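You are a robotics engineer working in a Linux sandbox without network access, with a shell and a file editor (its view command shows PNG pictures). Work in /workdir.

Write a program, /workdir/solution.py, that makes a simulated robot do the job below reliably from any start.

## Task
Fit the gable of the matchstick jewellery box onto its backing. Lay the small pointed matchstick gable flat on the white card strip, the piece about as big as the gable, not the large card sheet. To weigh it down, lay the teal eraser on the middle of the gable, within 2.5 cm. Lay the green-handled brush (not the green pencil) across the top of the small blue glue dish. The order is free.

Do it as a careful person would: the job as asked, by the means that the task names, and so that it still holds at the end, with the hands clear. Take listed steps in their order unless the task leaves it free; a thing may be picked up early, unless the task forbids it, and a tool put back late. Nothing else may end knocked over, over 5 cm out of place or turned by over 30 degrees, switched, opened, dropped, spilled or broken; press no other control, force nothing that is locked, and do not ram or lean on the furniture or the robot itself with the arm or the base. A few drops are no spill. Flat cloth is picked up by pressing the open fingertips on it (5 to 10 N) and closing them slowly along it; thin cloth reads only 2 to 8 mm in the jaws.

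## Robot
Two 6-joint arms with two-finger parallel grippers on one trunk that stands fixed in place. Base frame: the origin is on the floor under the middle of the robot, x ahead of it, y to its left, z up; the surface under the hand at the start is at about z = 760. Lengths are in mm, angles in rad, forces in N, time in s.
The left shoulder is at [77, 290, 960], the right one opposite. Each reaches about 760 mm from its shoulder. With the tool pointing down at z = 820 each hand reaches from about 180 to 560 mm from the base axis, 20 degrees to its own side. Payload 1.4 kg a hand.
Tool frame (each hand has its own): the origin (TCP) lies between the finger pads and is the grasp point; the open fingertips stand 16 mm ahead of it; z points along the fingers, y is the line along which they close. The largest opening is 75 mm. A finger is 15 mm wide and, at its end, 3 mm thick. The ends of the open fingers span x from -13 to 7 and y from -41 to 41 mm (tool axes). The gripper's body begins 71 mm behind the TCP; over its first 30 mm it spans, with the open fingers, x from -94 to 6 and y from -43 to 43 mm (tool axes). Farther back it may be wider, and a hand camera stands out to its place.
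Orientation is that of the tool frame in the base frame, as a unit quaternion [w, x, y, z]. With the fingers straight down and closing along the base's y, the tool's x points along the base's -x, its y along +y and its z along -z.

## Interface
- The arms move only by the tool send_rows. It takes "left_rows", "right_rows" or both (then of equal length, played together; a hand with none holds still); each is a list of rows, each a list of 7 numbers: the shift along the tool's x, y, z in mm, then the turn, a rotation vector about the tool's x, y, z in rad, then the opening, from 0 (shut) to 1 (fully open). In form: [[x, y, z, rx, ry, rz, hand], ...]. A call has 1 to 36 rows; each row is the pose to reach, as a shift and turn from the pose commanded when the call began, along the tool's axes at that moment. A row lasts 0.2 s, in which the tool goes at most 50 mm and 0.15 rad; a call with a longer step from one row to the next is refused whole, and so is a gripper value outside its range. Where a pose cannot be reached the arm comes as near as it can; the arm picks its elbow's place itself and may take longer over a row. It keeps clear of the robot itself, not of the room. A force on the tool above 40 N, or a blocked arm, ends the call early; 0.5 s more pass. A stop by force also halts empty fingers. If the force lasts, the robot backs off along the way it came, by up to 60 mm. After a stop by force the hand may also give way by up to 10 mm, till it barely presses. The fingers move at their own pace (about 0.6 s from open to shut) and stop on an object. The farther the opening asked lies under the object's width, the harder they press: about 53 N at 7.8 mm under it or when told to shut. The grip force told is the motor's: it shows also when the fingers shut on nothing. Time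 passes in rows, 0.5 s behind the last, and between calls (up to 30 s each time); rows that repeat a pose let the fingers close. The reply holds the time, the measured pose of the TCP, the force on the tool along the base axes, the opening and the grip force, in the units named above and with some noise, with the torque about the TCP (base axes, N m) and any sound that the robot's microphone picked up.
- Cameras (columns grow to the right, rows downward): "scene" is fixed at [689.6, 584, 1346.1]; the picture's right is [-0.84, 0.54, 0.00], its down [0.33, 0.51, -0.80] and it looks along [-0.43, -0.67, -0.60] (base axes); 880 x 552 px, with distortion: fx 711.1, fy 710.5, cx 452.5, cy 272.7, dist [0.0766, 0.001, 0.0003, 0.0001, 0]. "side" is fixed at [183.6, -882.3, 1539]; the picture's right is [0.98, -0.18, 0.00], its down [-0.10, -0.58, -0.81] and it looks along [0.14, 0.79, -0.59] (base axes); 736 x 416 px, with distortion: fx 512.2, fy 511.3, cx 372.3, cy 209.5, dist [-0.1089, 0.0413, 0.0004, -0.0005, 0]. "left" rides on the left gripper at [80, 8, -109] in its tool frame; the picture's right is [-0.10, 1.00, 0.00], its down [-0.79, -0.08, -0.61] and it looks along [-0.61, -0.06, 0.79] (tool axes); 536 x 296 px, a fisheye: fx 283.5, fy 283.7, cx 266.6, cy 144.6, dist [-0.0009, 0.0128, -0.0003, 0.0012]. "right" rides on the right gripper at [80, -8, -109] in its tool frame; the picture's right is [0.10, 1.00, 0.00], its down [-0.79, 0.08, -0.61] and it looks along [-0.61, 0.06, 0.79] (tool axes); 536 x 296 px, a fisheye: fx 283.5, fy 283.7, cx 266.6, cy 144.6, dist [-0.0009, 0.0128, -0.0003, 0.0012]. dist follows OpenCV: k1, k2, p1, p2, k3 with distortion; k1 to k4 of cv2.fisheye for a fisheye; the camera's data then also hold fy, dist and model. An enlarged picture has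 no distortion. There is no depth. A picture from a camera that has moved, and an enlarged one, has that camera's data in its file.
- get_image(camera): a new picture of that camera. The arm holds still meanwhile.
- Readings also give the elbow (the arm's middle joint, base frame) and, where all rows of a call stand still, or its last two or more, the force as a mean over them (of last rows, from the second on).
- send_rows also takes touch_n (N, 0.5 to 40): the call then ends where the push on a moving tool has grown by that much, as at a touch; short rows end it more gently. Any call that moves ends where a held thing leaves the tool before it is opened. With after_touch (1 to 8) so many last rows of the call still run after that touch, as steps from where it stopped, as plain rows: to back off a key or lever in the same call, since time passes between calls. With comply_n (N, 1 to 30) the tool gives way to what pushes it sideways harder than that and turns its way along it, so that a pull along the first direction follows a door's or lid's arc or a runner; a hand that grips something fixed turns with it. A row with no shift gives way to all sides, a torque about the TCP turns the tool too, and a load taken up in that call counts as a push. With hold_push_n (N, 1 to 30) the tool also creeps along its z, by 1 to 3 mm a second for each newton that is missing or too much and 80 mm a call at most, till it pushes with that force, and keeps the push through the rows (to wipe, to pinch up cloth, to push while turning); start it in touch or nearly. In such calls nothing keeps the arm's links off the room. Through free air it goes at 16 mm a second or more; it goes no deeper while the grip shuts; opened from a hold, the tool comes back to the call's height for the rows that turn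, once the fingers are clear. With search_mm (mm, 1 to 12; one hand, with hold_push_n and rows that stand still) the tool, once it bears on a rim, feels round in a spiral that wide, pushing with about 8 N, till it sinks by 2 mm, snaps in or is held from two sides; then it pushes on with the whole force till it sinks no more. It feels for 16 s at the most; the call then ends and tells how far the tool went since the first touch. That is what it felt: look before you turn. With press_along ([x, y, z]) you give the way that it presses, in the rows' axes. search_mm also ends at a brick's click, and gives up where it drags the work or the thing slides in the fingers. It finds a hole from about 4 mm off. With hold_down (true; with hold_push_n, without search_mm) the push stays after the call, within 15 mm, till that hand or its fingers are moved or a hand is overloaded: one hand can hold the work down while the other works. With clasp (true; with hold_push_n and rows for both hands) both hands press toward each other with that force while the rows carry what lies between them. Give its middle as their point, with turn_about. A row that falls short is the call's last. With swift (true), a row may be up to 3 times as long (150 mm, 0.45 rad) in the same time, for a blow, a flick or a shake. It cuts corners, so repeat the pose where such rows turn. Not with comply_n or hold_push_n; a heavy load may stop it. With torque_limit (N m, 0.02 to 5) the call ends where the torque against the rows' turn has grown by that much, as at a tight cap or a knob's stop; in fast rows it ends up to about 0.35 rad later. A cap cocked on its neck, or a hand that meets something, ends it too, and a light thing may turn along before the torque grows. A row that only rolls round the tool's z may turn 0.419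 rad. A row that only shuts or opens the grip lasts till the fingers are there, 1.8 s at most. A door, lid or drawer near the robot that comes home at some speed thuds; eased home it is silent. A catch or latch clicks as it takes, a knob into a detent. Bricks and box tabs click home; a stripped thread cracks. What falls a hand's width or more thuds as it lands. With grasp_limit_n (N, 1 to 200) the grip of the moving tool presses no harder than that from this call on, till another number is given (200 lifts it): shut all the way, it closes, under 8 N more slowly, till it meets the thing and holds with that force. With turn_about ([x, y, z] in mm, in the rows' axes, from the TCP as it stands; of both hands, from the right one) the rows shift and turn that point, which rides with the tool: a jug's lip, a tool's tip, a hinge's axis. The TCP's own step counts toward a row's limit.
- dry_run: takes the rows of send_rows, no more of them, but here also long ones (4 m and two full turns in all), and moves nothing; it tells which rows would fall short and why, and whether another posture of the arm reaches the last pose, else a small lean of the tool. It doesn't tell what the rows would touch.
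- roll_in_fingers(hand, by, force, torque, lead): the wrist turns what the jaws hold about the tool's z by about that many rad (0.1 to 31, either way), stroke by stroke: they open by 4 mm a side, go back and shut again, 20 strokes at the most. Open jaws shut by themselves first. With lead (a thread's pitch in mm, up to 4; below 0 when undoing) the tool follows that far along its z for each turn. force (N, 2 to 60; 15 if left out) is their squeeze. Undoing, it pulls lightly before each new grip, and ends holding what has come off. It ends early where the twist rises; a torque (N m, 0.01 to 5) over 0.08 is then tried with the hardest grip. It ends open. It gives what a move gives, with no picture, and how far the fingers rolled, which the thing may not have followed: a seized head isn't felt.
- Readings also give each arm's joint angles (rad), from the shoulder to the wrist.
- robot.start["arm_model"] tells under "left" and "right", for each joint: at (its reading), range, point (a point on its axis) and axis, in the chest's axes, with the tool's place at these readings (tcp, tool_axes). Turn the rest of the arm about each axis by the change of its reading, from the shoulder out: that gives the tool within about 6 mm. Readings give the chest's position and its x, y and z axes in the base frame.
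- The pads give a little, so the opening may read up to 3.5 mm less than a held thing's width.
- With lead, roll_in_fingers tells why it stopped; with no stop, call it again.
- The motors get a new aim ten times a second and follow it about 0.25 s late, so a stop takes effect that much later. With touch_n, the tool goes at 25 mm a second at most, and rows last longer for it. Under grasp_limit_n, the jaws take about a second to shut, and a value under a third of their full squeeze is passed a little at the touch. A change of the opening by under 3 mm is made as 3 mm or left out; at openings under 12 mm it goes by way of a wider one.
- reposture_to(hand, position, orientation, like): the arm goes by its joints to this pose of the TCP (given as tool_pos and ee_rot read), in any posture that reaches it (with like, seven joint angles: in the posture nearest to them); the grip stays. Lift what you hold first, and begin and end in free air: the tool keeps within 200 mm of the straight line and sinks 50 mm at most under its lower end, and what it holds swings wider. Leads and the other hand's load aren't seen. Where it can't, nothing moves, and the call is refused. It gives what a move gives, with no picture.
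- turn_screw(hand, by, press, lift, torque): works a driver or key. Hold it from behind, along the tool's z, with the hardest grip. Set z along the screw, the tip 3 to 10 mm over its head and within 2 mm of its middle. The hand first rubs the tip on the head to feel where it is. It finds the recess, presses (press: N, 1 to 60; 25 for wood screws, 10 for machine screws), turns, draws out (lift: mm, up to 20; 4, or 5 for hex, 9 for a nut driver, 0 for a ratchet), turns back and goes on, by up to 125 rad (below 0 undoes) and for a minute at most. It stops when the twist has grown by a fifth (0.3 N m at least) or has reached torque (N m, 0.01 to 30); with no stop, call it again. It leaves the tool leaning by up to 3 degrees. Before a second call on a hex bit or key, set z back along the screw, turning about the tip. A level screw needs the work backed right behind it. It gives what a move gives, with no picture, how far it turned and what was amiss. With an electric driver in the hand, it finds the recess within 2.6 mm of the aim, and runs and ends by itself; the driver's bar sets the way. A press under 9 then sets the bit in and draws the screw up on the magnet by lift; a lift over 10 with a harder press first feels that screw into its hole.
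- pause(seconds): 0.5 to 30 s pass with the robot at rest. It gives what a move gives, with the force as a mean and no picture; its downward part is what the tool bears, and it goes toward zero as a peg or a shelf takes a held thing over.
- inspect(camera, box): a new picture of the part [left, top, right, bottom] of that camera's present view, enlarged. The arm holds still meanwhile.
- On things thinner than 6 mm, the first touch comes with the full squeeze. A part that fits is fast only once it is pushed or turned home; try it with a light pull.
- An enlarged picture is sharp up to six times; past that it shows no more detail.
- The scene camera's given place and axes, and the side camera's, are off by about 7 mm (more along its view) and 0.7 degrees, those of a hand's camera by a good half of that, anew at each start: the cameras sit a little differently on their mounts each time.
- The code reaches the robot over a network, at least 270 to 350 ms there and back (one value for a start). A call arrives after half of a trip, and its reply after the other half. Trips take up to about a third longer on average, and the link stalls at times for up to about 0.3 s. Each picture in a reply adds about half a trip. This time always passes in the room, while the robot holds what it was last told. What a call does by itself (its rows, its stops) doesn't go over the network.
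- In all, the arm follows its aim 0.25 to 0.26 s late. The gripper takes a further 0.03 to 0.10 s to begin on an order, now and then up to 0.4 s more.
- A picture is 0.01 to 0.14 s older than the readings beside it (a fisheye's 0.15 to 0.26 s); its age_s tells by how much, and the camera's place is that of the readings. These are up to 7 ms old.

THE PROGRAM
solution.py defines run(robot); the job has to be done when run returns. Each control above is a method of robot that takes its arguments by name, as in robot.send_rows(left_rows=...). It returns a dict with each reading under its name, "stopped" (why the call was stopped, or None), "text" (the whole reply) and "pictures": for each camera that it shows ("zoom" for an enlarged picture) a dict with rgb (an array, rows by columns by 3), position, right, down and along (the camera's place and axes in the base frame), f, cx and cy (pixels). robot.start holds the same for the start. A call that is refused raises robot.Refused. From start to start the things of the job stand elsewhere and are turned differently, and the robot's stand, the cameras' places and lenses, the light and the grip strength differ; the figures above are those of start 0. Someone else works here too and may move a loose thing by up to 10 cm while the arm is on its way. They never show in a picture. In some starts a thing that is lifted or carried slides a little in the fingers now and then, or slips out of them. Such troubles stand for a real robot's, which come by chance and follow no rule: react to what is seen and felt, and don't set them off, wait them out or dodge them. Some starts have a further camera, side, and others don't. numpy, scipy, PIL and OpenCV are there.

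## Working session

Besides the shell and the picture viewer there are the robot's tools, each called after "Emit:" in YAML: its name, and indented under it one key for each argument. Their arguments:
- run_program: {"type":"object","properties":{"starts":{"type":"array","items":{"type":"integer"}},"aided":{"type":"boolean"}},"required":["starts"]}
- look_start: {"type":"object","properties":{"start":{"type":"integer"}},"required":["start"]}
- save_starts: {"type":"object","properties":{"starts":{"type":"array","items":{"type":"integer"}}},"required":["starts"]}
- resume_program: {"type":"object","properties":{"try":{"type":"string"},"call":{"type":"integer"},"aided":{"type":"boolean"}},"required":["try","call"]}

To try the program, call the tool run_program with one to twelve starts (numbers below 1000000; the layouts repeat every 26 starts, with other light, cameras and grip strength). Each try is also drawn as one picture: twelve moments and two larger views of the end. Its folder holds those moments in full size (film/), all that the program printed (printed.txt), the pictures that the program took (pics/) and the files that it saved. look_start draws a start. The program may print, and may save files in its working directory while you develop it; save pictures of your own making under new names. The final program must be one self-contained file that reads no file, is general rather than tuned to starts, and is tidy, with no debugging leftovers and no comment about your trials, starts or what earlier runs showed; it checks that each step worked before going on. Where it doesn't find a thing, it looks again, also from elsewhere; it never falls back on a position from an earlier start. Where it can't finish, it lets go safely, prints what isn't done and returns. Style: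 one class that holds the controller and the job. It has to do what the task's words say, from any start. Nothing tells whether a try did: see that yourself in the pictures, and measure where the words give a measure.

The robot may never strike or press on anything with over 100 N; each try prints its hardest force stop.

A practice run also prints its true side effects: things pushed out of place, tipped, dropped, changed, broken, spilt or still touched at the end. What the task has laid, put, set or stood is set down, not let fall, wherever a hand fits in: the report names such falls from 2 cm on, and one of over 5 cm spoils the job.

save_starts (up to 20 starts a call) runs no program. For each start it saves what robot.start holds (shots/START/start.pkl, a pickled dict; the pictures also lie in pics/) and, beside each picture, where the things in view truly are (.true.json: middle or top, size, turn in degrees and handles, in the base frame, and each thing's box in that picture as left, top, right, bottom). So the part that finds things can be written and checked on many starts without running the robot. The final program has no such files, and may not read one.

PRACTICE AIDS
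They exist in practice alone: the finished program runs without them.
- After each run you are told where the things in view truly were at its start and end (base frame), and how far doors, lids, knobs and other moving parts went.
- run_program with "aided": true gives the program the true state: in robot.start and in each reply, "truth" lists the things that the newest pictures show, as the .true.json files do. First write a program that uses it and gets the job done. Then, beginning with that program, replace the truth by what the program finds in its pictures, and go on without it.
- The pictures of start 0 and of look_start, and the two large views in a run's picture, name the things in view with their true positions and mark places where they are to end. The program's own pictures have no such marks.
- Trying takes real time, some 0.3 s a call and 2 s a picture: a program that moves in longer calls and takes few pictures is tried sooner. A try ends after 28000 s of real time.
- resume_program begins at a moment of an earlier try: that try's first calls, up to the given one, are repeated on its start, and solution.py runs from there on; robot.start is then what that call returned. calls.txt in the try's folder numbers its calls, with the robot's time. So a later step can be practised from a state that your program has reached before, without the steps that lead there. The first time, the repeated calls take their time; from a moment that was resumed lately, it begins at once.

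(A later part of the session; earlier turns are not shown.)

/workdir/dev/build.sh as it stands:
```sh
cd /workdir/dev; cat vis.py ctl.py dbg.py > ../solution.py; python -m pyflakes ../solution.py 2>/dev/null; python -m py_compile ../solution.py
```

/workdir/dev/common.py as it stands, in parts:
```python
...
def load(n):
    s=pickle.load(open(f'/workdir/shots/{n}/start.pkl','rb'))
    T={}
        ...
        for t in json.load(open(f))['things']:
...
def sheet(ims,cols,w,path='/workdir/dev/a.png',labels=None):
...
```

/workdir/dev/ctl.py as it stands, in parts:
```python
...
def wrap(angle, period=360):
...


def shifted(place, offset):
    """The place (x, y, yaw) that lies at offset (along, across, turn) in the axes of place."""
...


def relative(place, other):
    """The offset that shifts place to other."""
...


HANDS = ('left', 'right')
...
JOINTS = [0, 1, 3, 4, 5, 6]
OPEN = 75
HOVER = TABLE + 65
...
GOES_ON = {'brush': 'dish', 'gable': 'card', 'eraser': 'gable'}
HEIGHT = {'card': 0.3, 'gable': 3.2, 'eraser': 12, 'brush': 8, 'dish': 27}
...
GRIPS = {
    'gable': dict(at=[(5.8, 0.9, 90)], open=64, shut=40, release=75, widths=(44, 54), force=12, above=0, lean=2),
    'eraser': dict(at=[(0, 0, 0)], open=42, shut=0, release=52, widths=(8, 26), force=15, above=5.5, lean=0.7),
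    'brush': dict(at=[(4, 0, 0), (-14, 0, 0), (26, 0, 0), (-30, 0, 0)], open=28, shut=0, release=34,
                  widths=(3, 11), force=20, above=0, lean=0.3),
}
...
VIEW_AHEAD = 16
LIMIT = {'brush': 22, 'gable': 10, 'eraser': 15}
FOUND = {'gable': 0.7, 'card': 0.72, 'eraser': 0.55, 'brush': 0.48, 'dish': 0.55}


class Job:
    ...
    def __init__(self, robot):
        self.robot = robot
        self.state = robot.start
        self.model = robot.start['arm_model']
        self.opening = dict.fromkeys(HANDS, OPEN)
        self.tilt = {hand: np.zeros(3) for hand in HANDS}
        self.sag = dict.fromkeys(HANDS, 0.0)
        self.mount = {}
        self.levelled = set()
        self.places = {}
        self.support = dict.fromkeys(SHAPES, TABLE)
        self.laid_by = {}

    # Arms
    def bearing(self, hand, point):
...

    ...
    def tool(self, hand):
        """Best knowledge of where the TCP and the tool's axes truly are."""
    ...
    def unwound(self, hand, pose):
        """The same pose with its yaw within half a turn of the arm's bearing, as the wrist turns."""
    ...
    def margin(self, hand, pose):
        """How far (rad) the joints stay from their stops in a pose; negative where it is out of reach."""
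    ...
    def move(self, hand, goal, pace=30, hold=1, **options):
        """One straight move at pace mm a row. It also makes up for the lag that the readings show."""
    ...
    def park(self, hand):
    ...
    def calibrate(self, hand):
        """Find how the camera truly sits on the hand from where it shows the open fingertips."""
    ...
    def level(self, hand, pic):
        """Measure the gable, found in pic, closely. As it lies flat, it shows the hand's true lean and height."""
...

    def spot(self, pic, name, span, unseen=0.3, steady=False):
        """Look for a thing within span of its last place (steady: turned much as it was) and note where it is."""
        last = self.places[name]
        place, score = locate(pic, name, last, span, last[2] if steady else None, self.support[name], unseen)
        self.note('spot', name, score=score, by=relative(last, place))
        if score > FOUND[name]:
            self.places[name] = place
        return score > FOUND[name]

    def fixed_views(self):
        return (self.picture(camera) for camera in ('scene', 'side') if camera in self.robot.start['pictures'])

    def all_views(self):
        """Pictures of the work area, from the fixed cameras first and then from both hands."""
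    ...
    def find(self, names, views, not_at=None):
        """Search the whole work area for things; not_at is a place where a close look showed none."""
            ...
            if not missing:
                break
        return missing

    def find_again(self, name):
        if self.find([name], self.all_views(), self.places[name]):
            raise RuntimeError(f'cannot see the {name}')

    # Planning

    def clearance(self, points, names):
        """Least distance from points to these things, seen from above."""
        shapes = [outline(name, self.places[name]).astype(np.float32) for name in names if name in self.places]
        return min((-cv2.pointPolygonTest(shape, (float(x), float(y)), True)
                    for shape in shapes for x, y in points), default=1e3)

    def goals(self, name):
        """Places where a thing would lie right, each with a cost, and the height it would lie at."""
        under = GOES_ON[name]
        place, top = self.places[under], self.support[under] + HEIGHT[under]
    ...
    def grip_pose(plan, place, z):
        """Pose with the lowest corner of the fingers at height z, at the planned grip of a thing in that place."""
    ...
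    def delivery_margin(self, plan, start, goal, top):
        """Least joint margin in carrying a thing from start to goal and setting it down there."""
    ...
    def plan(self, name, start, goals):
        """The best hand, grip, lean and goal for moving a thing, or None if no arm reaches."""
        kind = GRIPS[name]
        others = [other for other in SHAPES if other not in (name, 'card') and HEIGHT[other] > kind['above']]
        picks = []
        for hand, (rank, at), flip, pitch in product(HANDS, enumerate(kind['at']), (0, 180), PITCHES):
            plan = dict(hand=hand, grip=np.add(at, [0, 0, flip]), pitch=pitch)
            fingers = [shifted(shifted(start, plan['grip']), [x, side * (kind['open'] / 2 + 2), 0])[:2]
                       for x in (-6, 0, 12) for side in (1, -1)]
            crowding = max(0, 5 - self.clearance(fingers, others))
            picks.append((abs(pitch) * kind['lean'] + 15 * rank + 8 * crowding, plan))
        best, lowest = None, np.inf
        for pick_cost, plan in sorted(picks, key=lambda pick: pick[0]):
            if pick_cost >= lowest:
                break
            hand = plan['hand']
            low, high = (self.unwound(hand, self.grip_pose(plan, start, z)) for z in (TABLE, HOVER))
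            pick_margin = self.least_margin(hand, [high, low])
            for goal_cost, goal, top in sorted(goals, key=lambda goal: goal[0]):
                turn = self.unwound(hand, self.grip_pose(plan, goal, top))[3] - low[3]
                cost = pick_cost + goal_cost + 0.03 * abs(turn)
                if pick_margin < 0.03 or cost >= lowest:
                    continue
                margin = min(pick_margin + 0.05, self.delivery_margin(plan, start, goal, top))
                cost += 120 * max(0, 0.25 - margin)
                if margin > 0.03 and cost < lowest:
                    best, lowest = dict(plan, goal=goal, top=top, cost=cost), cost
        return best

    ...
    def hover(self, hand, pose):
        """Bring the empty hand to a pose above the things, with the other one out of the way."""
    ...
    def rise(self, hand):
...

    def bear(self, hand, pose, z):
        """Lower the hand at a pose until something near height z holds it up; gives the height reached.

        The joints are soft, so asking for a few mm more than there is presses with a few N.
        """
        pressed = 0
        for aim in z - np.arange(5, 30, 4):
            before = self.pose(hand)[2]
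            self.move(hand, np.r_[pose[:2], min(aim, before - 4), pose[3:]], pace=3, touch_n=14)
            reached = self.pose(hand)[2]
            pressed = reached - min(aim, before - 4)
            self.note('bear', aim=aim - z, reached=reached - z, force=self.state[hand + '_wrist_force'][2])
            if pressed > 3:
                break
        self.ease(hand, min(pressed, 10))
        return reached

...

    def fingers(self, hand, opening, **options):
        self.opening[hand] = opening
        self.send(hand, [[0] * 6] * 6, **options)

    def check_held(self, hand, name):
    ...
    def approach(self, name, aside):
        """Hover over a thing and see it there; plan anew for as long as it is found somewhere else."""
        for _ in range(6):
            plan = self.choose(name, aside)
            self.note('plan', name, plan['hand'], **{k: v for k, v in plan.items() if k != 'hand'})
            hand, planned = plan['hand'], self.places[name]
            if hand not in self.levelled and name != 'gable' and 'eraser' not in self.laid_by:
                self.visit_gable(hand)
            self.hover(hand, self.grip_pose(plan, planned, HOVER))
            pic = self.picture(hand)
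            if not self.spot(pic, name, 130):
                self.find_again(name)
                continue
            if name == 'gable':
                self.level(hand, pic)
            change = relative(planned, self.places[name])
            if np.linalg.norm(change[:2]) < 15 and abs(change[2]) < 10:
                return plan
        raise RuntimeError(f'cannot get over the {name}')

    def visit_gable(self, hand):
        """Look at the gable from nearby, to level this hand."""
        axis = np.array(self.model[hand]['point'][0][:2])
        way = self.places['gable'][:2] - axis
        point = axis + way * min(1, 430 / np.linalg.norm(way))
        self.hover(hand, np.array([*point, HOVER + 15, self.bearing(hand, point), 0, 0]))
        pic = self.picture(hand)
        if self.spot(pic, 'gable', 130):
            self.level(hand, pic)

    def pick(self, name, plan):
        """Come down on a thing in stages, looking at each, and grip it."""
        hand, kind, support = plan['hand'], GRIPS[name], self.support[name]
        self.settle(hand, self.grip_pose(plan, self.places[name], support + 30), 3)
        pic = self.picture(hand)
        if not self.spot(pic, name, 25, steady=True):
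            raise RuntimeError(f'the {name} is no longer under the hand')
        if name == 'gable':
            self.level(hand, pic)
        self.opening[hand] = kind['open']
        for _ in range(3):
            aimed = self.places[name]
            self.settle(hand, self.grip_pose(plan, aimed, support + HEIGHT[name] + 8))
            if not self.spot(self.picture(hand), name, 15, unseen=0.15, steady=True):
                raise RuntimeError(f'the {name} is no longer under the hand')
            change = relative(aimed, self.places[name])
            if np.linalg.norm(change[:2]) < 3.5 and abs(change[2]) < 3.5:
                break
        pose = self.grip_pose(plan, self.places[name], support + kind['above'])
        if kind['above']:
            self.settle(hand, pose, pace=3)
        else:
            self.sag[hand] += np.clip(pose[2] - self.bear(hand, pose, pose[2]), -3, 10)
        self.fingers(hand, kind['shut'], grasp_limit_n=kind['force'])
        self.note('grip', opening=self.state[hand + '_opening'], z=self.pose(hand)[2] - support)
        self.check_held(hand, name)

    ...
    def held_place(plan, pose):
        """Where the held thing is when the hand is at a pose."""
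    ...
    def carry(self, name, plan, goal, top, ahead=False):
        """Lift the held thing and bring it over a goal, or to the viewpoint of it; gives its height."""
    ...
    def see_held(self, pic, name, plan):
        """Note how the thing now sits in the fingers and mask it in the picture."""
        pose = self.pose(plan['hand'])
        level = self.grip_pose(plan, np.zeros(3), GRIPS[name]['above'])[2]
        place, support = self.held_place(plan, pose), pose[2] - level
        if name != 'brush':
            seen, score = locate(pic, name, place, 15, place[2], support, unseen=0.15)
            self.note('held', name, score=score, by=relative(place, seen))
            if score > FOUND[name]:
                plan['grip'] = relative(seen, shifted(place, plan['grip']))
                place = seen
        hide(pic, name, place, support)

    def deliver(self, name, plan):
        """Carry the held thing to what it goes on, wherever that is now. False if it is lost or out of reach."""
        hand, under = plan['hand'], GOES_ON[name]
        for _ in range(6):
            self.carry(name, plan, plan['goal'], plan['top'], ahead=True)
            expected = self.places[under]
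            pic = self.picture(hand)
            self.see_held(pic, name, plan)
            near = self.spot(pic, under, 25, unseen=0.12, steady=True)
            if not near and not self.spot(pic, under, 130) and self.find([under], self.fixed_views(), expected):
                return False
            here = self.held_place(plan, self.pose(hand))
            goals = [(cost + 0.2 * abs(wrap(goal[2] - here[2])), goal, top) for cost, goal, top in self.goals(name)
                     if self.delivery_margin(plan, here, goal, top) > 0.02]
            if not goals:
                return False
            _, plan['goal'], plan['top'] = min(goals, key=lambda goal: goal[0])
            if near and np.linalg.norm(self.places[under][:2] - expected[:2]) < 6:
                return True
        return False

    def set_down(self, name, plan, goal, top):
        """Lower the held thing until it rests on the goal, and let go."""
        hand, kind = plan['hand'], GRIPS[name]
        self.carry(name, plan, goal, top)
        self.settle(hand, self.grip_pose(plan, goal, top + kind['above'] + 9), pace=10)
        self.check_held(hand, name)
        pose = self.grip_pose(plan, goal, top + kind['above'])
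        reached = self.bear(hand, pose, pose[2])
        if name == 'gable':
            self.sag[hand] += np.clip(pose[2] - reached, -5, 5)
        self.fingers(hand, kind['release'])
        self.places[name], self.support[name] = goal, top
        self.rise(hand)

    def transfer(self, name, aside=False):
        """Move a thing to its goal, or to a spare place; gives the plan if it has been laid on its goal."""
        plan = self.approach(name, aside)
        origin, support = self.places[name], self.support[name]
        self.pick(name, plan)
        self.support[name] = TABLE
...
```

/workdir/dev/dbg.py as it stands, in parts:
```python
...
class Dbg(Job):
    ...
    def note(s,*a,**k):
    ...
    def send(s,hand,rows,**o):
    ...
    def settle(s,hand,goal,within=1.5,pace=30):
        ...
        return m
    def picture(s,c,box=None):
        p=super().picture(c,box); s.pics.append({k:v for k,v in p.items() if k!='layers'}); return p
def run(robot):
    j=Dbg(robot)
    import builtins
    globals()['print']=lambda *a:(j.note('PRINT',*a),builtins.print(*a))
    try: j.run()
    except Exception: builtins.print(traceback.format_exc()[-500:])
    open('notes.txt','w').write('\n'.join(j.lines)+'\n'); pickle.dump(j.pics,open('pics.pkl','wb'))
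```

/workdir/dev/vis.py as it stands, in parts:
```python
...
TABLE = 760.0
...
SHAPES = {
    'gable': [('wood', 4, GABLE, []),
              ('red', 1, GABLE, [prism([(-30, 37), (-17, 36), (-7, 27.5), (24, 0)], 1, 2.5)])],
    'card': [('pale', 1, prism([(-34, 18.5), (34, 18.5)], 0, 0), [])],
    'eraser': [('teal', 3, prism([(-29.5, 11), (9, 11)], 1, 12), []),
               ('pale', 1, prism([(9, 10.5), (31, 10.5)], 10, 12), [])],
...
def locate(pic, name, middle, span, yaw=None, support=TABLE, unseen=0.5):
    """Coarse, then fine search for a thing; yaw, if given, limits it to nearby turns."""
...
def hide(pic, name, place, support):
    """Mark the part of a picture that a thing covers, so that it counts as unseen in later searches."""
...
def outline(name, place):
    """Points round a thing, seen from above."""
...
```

```bash
cd /workdir/runs; cat 010_start0/notes.txt
```

```text
6 p4 find gable score=0.86 place=[350. -10. 136.]
6 p4 find card score=0.96 place=[412. 101.   6.]
6 p4 find eraser score=0.82 place=[416. 249. 271.]
6 p4 find brush score=0.6 place=[ 354. -126.  137.]
6 p4 find dish score=0.83 place=[ 506. -135.   -6.]
6 p4 plan brush right grip=[  4.   0. 180.] pitch=0.0 goal=[ 506. -135.  105.] top=787.0 cost=0.96 final=1.0
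13 p5 spot gable score=0.89 by=[19.1  0.4  0. ]
13 p6 level right misfit=0.08 seen=1.0 lean=[-2.3  3. ] z=1.37
20 p7 spot brush score=0.72 by=[11.7  9.5 -1. ]
20 p7 plan brush right grip=[  4.   0. 180.] pitch=0.0 goal=[ 506. -135.  135.] top=787.0 cost=0.03 final=1.0
22 p8 spot brush score=0.73 by=[ 0.7 -0.7  1. ]
25 p9 spot brush score=0.1 by=[ -9.2 -19.5 -24. ]
25 p9 PRINT the brush is no longer under the hand
32 p9 plan brush right grip=[  4.   0. 180.] pitch=0.0 goal=[ 506. -135.  135.] top=787.0 cost=0.06 final=1.0
33 p10 spot brush score=0.47 by=[112.3  33.6 167. ]
37 p11 find brush score=0.59 place=[ 360. -204.  135.]
37 p11 plan brush right grip=[  4.   0. 180.] pitch=0.0 goal=[ 506. -135.  135.] top=787.0 cost=0.0 final=1.0
42 p12 spot brush score=0.74 by=[ 8.5 14.1  0. ]
42 p12 plan brush right grip=[  4.   0. 180.] pitch=0.0 goal=[ 506. -135.  135.] top=787.0 cost=0.0 final=1.0
44 p13 spot brush score=0.74 by=[-2.8 -0.   0. ]
47 p14 spot brush score=0.71 by=[ 0.7 -0.7 -1. ]
49 p15 spot brush score=0.8 by=[0.7 0.7 1. ]
52 p15 bear aim=-5.0 reached=-1.74 force=5.9
57 p15 grip opening=7.0 z=0.1
64 p16 spot dish score=0.74 by=[ -9.9  -1.1 -24. ]
68 p17 spot dish score=0.72 by=[  1.7   1.  -24. ]
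78 p17 bear aim=-5.0 reached=0.1 force=5.3
85 p18 spot brush score=0.74 by=[-2.1  0.7  0. ]
85 p18 spot dish score=0.77 by=[  1.  -2. -24.]
85 p18 check brush offset=[   0.4    2.  -147. ]
85 p18 plan gable left grip=[  5.8   0.9 270. ] pitch=0.0 goal=[412. 101.  96.] top=760.3 cost=1.17 final=1.0
92 p19 spot gable score=0.88 by=[-28.2  17.1   5.8]
92 p20 level left misfit=0.1 seen=0.99 lean=[5.  1.7] z=9.03
92 p20 plan gable left grip=[  5.8   0.9 270. ] pitch=0.0 goal=[412. 101.  96.] top=760.3 cost=1.33 final=1.0
95 p21 spot gable score=0.9 by=[-0.5  2.2 -0.2]
95 p22 level left misfit=0.1 seen=0.99 lean=[ 0.5 -0.1] z=2.67
98 p23 spot gable score=0.9 by=[0.1 1.4 0. ]
98 p24 level left misfit=0.11 seen=0.99 lean=[ 0. -0.] z=0.62
101 p25 spot gable score=0.9 by=[-0.5  2.2  1. ]
104 p25 bear aim=-5.0 reached=-1.02 force=3.9
108 p25 grip opening=49.6 z=0.6
116 p26 held gable score=0.89 by=[-1.2 -1.9  0. ]
116 p26 spot card score=0.87 by=[-15.   -8.5   4. ]
119 p27 held gable score=0.88 by=[ 0.  0. -1.]
119 p27 spot card score=0.87 by=[-0.3 -2.   0. ]
129 p27 UNSETTLED miss=[-2.3  1.2 -1.8  0.3 -0.2  0.4]
131 p27 bear aim=-5.0 reached=-3.0 force=3.1
133 p27 bear aim=-9.0 reached=-5.0 force=3.0
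140 p28 spot gable score=0.89 by=[ 1.6 -2.3 -1. ]
140 p28 spot card score=0.8 by=[1.7 3.8 2. ]
140 p28 check gable offset=[ 0.6 -2.2 87. ]
140 p28 plan eraser left grip=[  0.   0. 180.] pitch=0.0 goal=[400.  91. 189.] top=763.5 cost=2.46 final=1.0
144 p29 spot eraser score=0.8 by=[ -4.2 -10.9   3. ]
148 p30 spot eraser score=0.81 by=[0.1 1.  2. ]
150 p31 spot eraser score=0.82 by=[ 0.  0. -1.]
155 p31 grip opening=21.5 z=5.2
167 p32 held eraser score=0.54 by=[-0.8  1.1  1. ]
167 p32 spot gable score=0.81 by=[-3.6  2.6  0. ]
177 p32 bear aim=-5.0 reached=-1.2 force=1.5
183 p33 spot eraser score=0.77 by=[-2.8  1.5  1. ]
183 p33 spot gable score=0.66 by=[ 1.8 -1.3  0. ]
183 p33 plan eraser left grip=[  0.   0. 180.] pitch=0.0 goal=[398.  87. 189.] top=763.5 cost=0.03 final=1.0
185 p34 spot eraser score=0.77 by=[ 0.8 -1.2 -2. ]
188 p35 spot eraser score=0.74 by=[2.1 0.7 0. ]
192 p36 spot eraser score=0.73 by=[0.1 1.  0. ]
199 p36 grip opening=21.5 z=3.0
206 p37 held eraser score=0.56 by=[-4.   0.6  1. ]
206 p37 spot gable score=0.81 by=[ 2.8 -1.5  0. ]
217 p37 bear aim=-5.0 reached=-1.6 force=0.8
223 p38 spot eraser score=0.77 by=[-1.   0.2 -1. ]
223 p38 spot gable score=0.68 by=[0. 0. 0.]
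223 p38 plan eraser left grip=[  0.   0. 180.] pitch=0.0 goal=[399.  90. 189.] top=763.5 cost=0.03 final=1.0
225 p39 spot eraser score=0.77 by=[-3.1 -0.6  0. ]
228 p40 spot eraser score=0.75 by=[ 3.  -0.4  0. ]
235 p41 spot eraser score=0.73 by=[-1.8  1.3  0. ]
247 p41 grip opening=21.5 z=2.5
253 p42 held eraser score=0.57 by=[-0.8  1.1  2. ]
253 p42 spot gable score=0.8 by=[ 1.  -0.2 -1. ]
265 p42 bear aim=-5.0 reached=4.09 force=2.6
272 p43 spot eraser score=0.77 by=[-2.   0.3 -2. ]
272 p43 spot gable score=0.69 by=[-2.   0.3  1. ]
272 p43 plan eraser left grip=[  0.   0. 180.] pitch=0.0 goal=[399.  91. 188.] top=763.5 cost=0.06 final=1.0
276 p44 spot eraser score=0.77 by=[0. 0. 0.]
279 p45 spot eraser score=0.75 by=[1.1 0.9 0. ]
282 p46 spot eraser score=0.74 by=[1.1 0.9 1. ]
295 p46 grip opening=21.5 z=4.9
300 p47 held eraser score=0.56 by=[-0.8  1.1  0. ]
300 p47 spot gable score=0.8 by=[-1.1 -0.8  1. ]
311 p47 bear aim=-5.0 reached=-1.3 force=2.5
317 p48 spot eraser score=0.77 by=[-4.1 -0.4  1. ]
317 p48 spot gable score=0.69 by=[0. 0. 0.]
317 p48 plan eraser left grip=[  0.   0. 180.] pitch=0.0 goal=[400.  90. 189.] top=763.5 cost=0.03 final=1.0
319 p49 spot eraser score=0.78 by=[-0.2 -1.  -2. ]
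322 p50 spot eraser score=0.75 by=[0. 0. 0.]
324 p51 spot eraser score=0.74 by=[0. 0. 0.]
337 p51 grip opening=21.5 z=4.6
342 p52 held eraser score=0.57 by=[1.1 0.8 1. ]
342 p52 spot gable score=0.81 by=[ 0.  0. -1.]
355 p52 bear aim=-5.0 reached=2.7 force=2.7
361 p53 spot eraser score=0.77 by=[-6.1 -0.2 -1. ]
361 p53 spot gable score=0.68 by=[ 0.8 -1.1  1. ]
361 p53 plan eraser left grip=[  0.   0. 180.] pitch=0.0 goal=[400.  90. 188.] top=763.5 cost=0.03 final=1.0
363 p54 spot eraser score=0.78 by=[0.1 1.  3. ]
366 p55 spot eraser score=0.75 by=[ 3.  -0.5 -3. ]
370 p56 spot eraser score=0.73 by=[1.2 1.9 1. ]
377 p56 grip opening=21.5 z=3.2
383 p57 held eraser score=0.56 by=[-2.8  1.4  1. ]
383 p57 spot gable score=0.82 by=[-0.1 -1.   2. ]
391 p57 bear aim=-5.0 reached=-2.6 force=2.9
392 p57 bear aim=-9.0 reached=-3.1 force=5.3
400 p58 spot eraser score=0.78 by=[ 0.6 -2.1 -1. ]
400 p58 spot gable score=0.7 by=[ 0.2  1.  -1. ]
403 p58 PRINT done ['brush', 'gable']
```

```bash
cd /workdir/dev; cat > pv.py <<'E'
import sys,pickle,glob
from common import sheet
d=sorted(glob.glob(f'/workdir/runs/*{sys.argv[1]}'))[-1]; P=pickle.load(open(d+'/pics.pkl','rb')); I=[int(a) for a in sys.argv[2:]]
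sheet([P[i]['rgb'] for i in I],3,536,labels=I)
E
python pv.py 010_start0 8 9 10 16 17 18 26 28 32 33 57 58
```

```text
(no output)
```

View /workdir/dev/a.png

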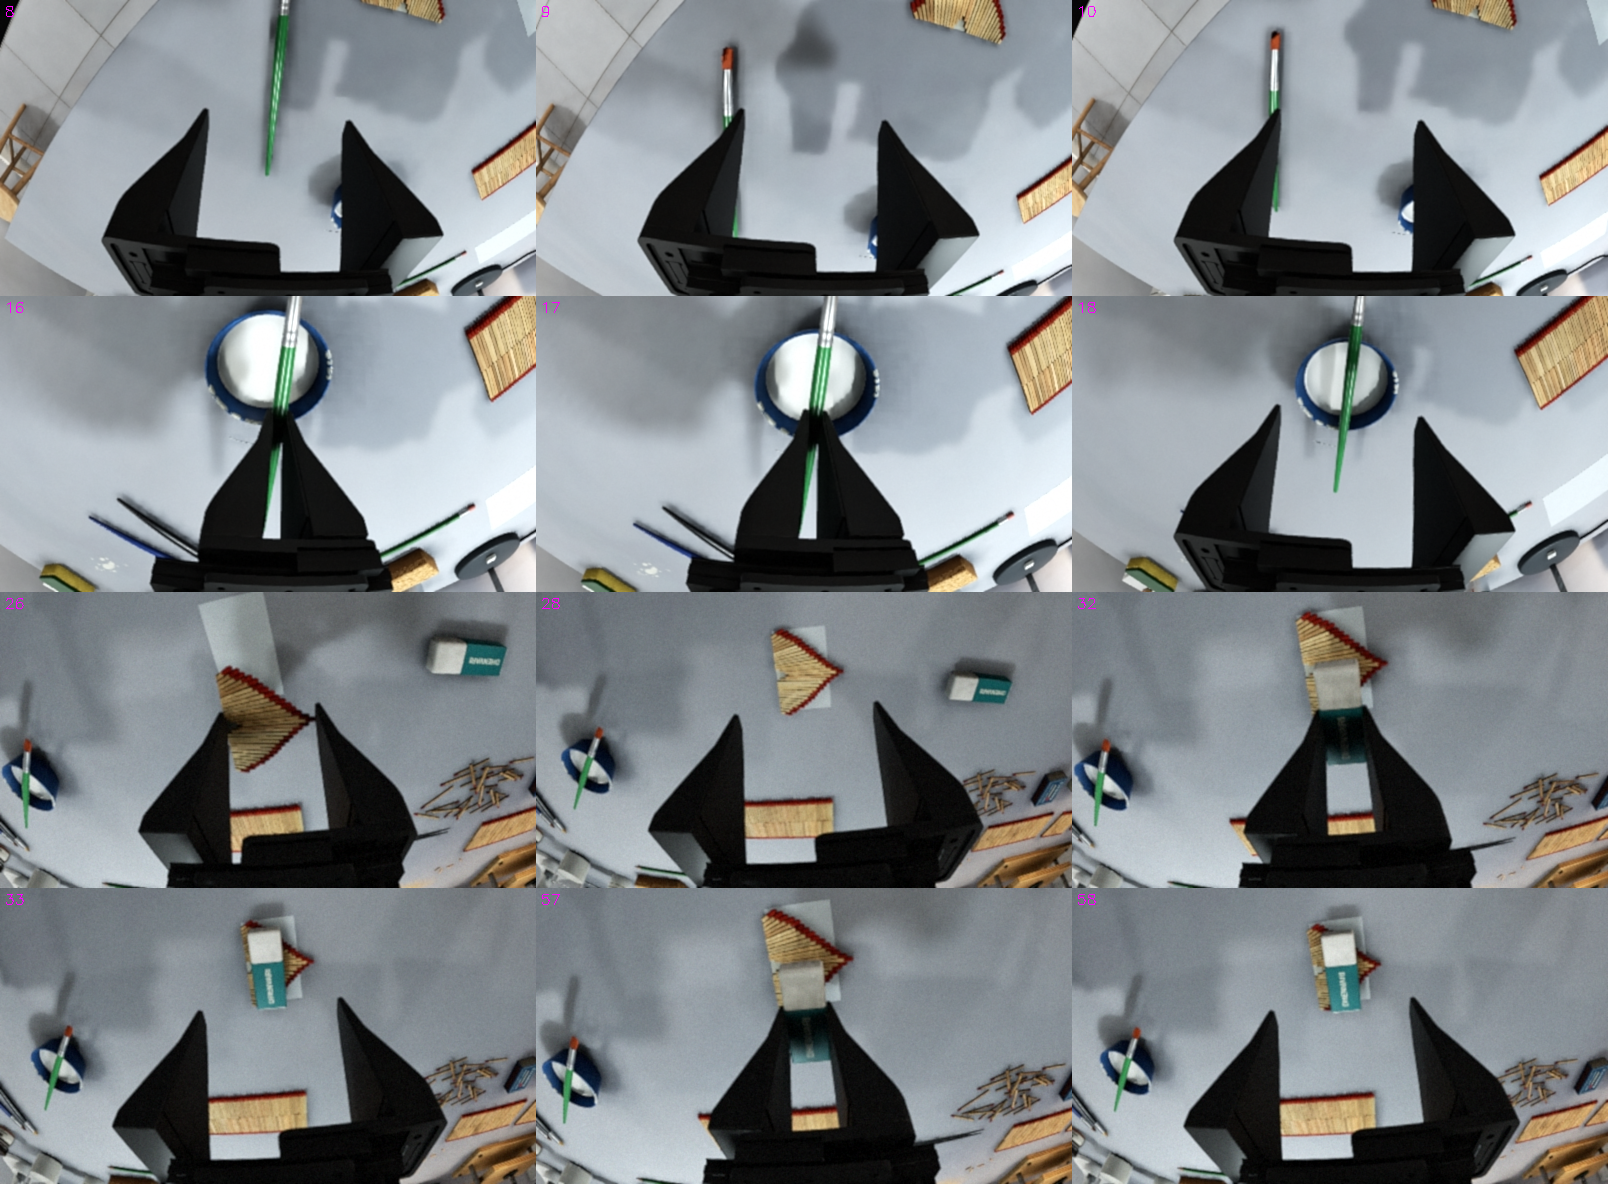

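```bash
cd /workdir/dev; python - <<'E'
c=open('ctl.py').read()
def sub(a,b,new):
    global c
    i=c.index(a); j=c.index(b,i) if b else len(c); c=c[:i]+new+c[j:]
c=c.replace("        self.laid_by = {}\n","        self.moves = 0\n")
c=c.replace("FOUND = {'gable': 0.7, 'card': 0.72, 'eraser': 0.55, 'brush': 0.48, 'dish': 0.55}",
"FOUND = {'gable': 0.7, 'card': 0.72, 'eraser': 0.55, 'brush': 0.48, 'dish': 0.55}\nFOUND_NEARBY = 0.7")
c=c.replace("LIMIT = {'brush': 22, 'gable': 10, 'eraser': 15}","LIMIT = {'brush': 26, 'gable': 10, 'eraser': 16}")
sub("    def spot(","    def fixed_views",'''    def spot(self, pic, name, span, steady=False):
        """Look for a thing within span of its last place and note where it is.

        With steady it is taken to be turned much as it was, and a small part of it in view will do.
        """
        last = self.places[name]
        place, score = locate(pic, name, last, span, last[2] if steady else None, self.support[name],
                              0.1 if steady else 0.3)
        self.note('spot', name, span, score=score, by=relative(last, place))
        found = score > FOUND[name] * (FOUND_NEARBY if steady else 1)
        if found:
            self.places[name] = place
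        return found

    def distance(self, name, other):
        return np.linalg.norm(self.places[name][:2] - self.places[other][:2])

''')
c=c.replace("self.spot(self.picture(hand), name, 15, unseen=0.15, steady=True)","self.spot(self.picture(hand), name, 15, steady=True)")
sub("    def find_again","    # Planning",'''    def find_again(self, name):
        if self.find([name], self.all_views(), self.places.get(name)):
            raise RuntimeError(f'cannot see the {name}')

    def overlook(self, hand, point):
        """A picture of a point on the table from this hand, held as nearly over it as the arm reaches."""
        yaw = self.bearing(hand, point)
        for back, pitch in ((0, 0), (0, 15), (30, 15), (30, 30), (70, 30), (120, 30), (200, 30)):
            pose = np.r_[shifted([*point[:2], yaw], [-back, 0, 0])[:2], HOVER + 15, yaw, pitch, 0]
            if self.margin(hand, pose) > 0.1:
                break
        self.hover(hand, pose)
        return self.picture(hand)

''')
c=c.replace("""            crowding = max(0, 5 - self.clearance(fingers, others))
            picks.append((abs(pitch) * kind['lean'] + 15 * rank + 8 * crowding, plan))
""","""            crowding = max(0, 5 - self.clearance(fingers, others))
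            if self.clearance(fingers, ['dish']) > 0:
                picks.append((abs(pitch) * kind['lean'] + 15 * rank + 8 * crowding, plan))
""")
sub("    def bear(","    def fingers(",'''    def bear(self, hand, pose, depth=20):
        """Lower the hand to a pose and on, by about depth at most, until it bears on something.

        Gives how far under the pose that was. The push is taken back, so that opening drags nothing.
        """
        self.move(hand, pose, pace=3, touch_n=15)
        down = self.tool(hand)[1].T @ [0, 0, -1]
        for push in range(5):
            before = self.pose(hand)[2]
            self.send(hand, [[0] * 6] * 4, hold_push_n=4, press_along=down.tolist())
            sunk = pose[2] - self.pose(hand)[2]
            self.note('bear', before=before - pose[2], now=-sunk, force=self.state[hand + '_wrist_force'][2])
            if sunk > depth or push and before - self.pose(hand)[2] < 1:
                break
        self.send(hand, [[*-4 * down, 0, 0, 0]] * 2)
        return sunk

''')
sub("            if hand not in self.levelled","            self.hover(hand, self.grip_pose(plan, planned",'''            if hand not in self.levelled and name != 'gable' and 'gable' in self.places:
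                pic = self.overlook(hand, self.places['gable'])
                if self.spot(pic, 'gable', 130):
                    self.level(hand, pic)
''')
sub("    def visit_gable","    def pick(","")
c=c.replace("self.sag[hand] += np.clip(pose[2] - self.bear(hand, pose, pose[2]), -3, 10)","self.sag[hand] += np.clip(self.bear(hand, pose) - 1, -3, 10)")
c=c.replace("""support, unseen=0.15)
            self.note('held', name, score=score, by=relative(place, seen))
            if score > FOUND[name]:""","""support, unseen=0.1)
            self.note('held', name, score=score, by=relative(place, seen))
            if score > FOUND[name] * FOUND_NEARBY:""")
sub("    def deliver(",None,'''    def deliver(self, name, plan):
        """Bring the held thing just over what it goes on, wherever that is now; False if that can't be done."""
        hand, under = plan['hand'], GOES_ON[name]
        lowered = 0
        for _ in range(8):
            self.carry(name, plan, plan['goal'], plan['top'], ahead=True)
            expected = self.places[under]
            pic = self.picture(hand)
            self.see_held(pic, name, plan)
            near = self.spot(pic, under, 25, steady=True)
            if not near and not self.spot(pic, under, 130) and self.find([under], self.fixed_views(), expected):
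                return False
            if not self.ready_for(name):
                return False
            here = self.held_place(plan, self.pose(hand))
            goals = [(cost + 0.2 * abs(wrap(goal[2] - here[2])), goal, top) for cost, goal, top in self.goals(name)
                     if self.delivery_margin(plan, here, goal, top) > 0.02]
            if not goals:
                return False
            _, plan['goal'], plan['top'] = min(goals, key=lambda goal: goal[0])
            if near and np.linalg.norm(self.places[under][:2] - expected[:2]) < 6:
                self.lower(name, plan)
                expected, lowered = self.places[under], lowered + 1
                pic = self.picture(hand)
                self.see_held(pic, name, plan)
                still = self.spot(pic, under, 15, steady=True)
                if lowered > 2 or still and np.linalg.norm(self.places[under][:2] - expected[:2]) < 7:
                    return True
        return False

    def lower(self, name, plan):
        self.carry(name, plan, plan['goal'], plan['top'])
        self.settle(plan['hand'], self.grip_pose(plan, plan['goal'], plan['top'] + GRIPS[name]['above'] + 8), 2, 10)
        self.check_held(plan['hand'], name)

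    def set_down(self, name, plan):
        """Lower the held thing until it rests on its goal, and let go."""
        hand, kind = plan['hand'], GRIPS[name]
        sunk = self.bear(hand, self.grip_pose(plan, plan['goal'], plan['top'] + kind['above']), depth=8)
        if name == 'gable':
            self.sag[hand] += np.clip(sunk - 1, -5, 5)
        self.fingers(hand, kind['release'])
        self.places[name], self.support[name] = plan['goal'], plan['top']
        self.rise(hand)

    def transfer(self, name, aside=False):
        """Move a thing onto its goal or, if asked or if that is out of one arm's reach, to a spare place."""
        plan = self.approach(name, aside)
        origin = dict(goal=self.places[name], top=self.support[name])
        self.pick(name, plan)
        self.moves += 1
        if not plan['final']:
            self.lower(name, plan)
        elif not self.deliver(name, plan):
            plan.update(origin)
            self.lower(name, plan)
            self.set_down(name, plan)
            self.find([GOES_ON[name]], self.all_views())
            return
        self.set_down(name, plan)

    def let_go(self):
        """Set down whatever a hand still holds, open and draw back."""
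        for hand in HANDS:
            if self.opening[hand] < OPEN:
                if self.state[hand + '_opening'] > self.opening[hand] + 2.5:
                    self.bear(hand, self.pose(hand), depth=45)
                self.fingers(hand, min(OPEN, self.state[hand + '_opening'] + 22))
            self.rise(hand)
            self.opening[hand] = OPEN

    # The job

    def ready_for(self, name):
        """The eraser has to wait while the gable is off the card."""
        return name != 'eraser' or 'card' in self.places and self.distance('gable', 'card') < 45

    def lies_right(self, name):
        """Look from above whether a thing lies on its goal."""
        under = GOES_ON[name]
        if self.distance(name, under) > 60:
            self.support[name] = TABLE
            return False
        point = self.places[under]
        hand = min(HANDS, key=lambda hand: np.linalg.norm(point[:2] - self.model[hand]['point'][0][:2]))
        pic = self.overlook(hand, point)
        if name == 'gable' and 'eraser' in self.places and self.distance('eraser', 'gable') < 70:
            if self.spot(pic, 'eraser', 45):
                hide(pic, 'eraser', self.places['eraser'], self.support['eraser'])
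        self.support[name] = self.support[under] + HEIGHT[under]
        seen = self.spot(pic, name, 45, steady=True) or self.spot(pic, name, 60)
        if seen:
            hide(pic, name, self.places[name], self.support[name])
            if not self.spot(pic, under, 45, steady=True) and not self.spot(pic, under, 130):
                if self.find([under], self.all_views()):
                    return under == 'card'
            self.note('check', name, offset=relative(self.places[under], self.places[name]))
            if self.distance(name, under) < LIMIT[name]:
                return True
        if not seen or name == 'brush' or self.clearance([self.places[name][:2]], [under]) > 0:
            self.support[name] = TABLE
        return False

    def eraser_in_the_way(self):
        gaps = [self.clearance(outline('gable', goal), ['eraser']) for _, goal, _ in self.goals('gable')]
        return max(gaps) < 2 or self.clearance(outline('gable', self.places['gable']), ['eraser']) < 0

    def ensure(self, name):
        """Lay a thing on its goal unless it is seen to lie there; tells whether it does in the end."""
        for tries_left in range(7, -1, -1):
            try:
                for needed in (name, GOES_ON[name]):
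                    if needed not in self.places:
                        self.find_again(needed)
                if not self.ready_for(name):
                    return False
                if self.lies_right(name):
                    return True
                if tries_left and name == 'gable' and self.eraser_in_the_way():
                    self.transfer('eraser', aside=True)
                if tries_left:
                    self.transfer(name)
            except (RuntimeError, self.robot.Refused) as trouble:
                print(f'{name}: {trouble}')
                self.let_go()
                self.find([name], self.all_views())
        return False

    def run(self):
        for hand in HANDS:
            self.calibrate(hand)
        self.find(SHAPES, self.all_views())
        for _ in range(4):
            moves = self.moves
            done = {name: self.ensure(name) for name in GOES_ON}
            if self.moves == moves:
                break
        for hand in HANDS:
            self.park(hand)
        for name, under in GOES_ON.items():
            print(f'{"Done" if done[name] else "NOT done"}: the {name} on the {under}.')
''')
open('ctl.py','w').write(c)
d=open('dbg.py').read()
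d=d.replace("    def picture(","""    def move(s,hand,goal,pace=30,hold=1,**o):
        r=super().move(hand,goal,pace,hold,**o)
        if hold: s.short.append(f"{s.state['clock']:.0f} {hand[0]} z{goal[2]-TABLE:.0f} miss {s.pose(hand)-s.unwound(hand,goal)} F {np.array(s.state[hand+'_wrist_force'])} q {(np.array(s.state[hand+'_joint angles'])[JOINTS]*1000).astype(int)}")
        return r
    def picture(""").replace("    open('notes.txt'","    open('moves.txt','w').write('\\n'.join(j.short)+'\\n'); open('notes.txt'")
d=d.replace("builtins.print(*a))","builtins.print(*a) if not str(a[0]).startswith('Done') else 0)")
open('dbg.py','w').write(d)
E
sh build.sh
```

```text
(no output)
```

Emit:
run_program:
  starts: [11]

```text
start 11: the program ran to its end; ended at 306 s after 184 calls; force stops 0; side effects: none; picture: runs/011_start11/film.png
truly, at the start (base frame, mm): matchstick gable middle [277.0, -36.0, 762.0], turned -28.0 degrees; card strip middle [400.0, 100.0, 760.0], its own corners [[364.0, 114.0, 760.0], [368.0, 78.0, 760.0], [436.0, 86.0, 760.0], [432.0, 122.0, 760.0]], 100% lying open; eraser middle [455.0, 109.0, 766.0], turned -90.0 degrees; glue brush middle [323.0, -160.0, 764.0], turned 145.0 degrees; glue dish middle [519.0, -123.0, 773.0], turned 123.0 degrees; match middle [516.0, 301.0, 761.0], turned -66.0 degrees; match middle [530.0, 290.0, 761.0], turned -71.0 degrees; match middle [526.0, 306.0, 764.0], turned 33.0 degrees; match middle [556.0, 274.0, 761.0], turned -43.0 degrees; long matchstick panel middle [588.0, 62.0, 763.0], turned -90.0 degrees; match middle [536.0, 319.0, 761.0], turned 113.0 degrees; match middle [536.0, 323.0, 764.0], turned 7.0 degrees; match middle [521.0, 336.0, 761.0], turned -92.0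 degrees; match middle [574.0, 290.0, 761.0], turned 106.0 degrees; match middle [587.0, 274.0, 761.0], turned -114.0 degrees; match middle [578.0, 297.0, 764.0], turned 84.0 degrees
truly, at the end (base frame, mm): matchstick gable middle [405.0, 97.0, 762.0], turned 84.0 degrees; card strip middle [402.0, 104.0, 760.0], its own corners [[366.0, 117.0, 760.0], [372.0, 80.0, 760.0], [439.0, 92.0, 760.0], [433.0, 128.0, 760.0]], 100% lying open; eraser middle [406.0, 97.0, 769.0], turned 7.0 degrees; glue brush middle [525.0, -135.0, 790.0], turned 117.0 degrees; glue dish middle [519.0, -123.0, 773.0], turned 123.0 degrees; match middle [516.0, 376.0, 761.0], turned -88.0 degrees; match middle [516.0, 301.0, 761.0], turned -66.0 degrees; match middle [521.0, 336.0, 761.0], turned -92.0 degrees; match middle [526.0, 306.0, 764.0], turned 33.0 degrees; match middle [533.0, 351.0, 761.0], turned -79.0 degrees; match middle [536.0, 323.0, 764.0], turned 7.0 degrees; match middle [536.0, 365.0, 764.0], turned 65.0 degrees; match middle [535.0, 374.0, 764.0], turned 65.0 degrees; match middle [530.0, 290.0, 761.0], turned -71.0 degrees; match middle [536.0, 319.0, 761.0], turned 113.0 degrees; match middle [544.0, 377.0, 761.0], turned 94.0 degrees
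truly, parts that move: tweezer leg turns from 0 (shut) to 4 (open) degrees: -0 at the start, -0 to -0 on the way, -0 at the end
```

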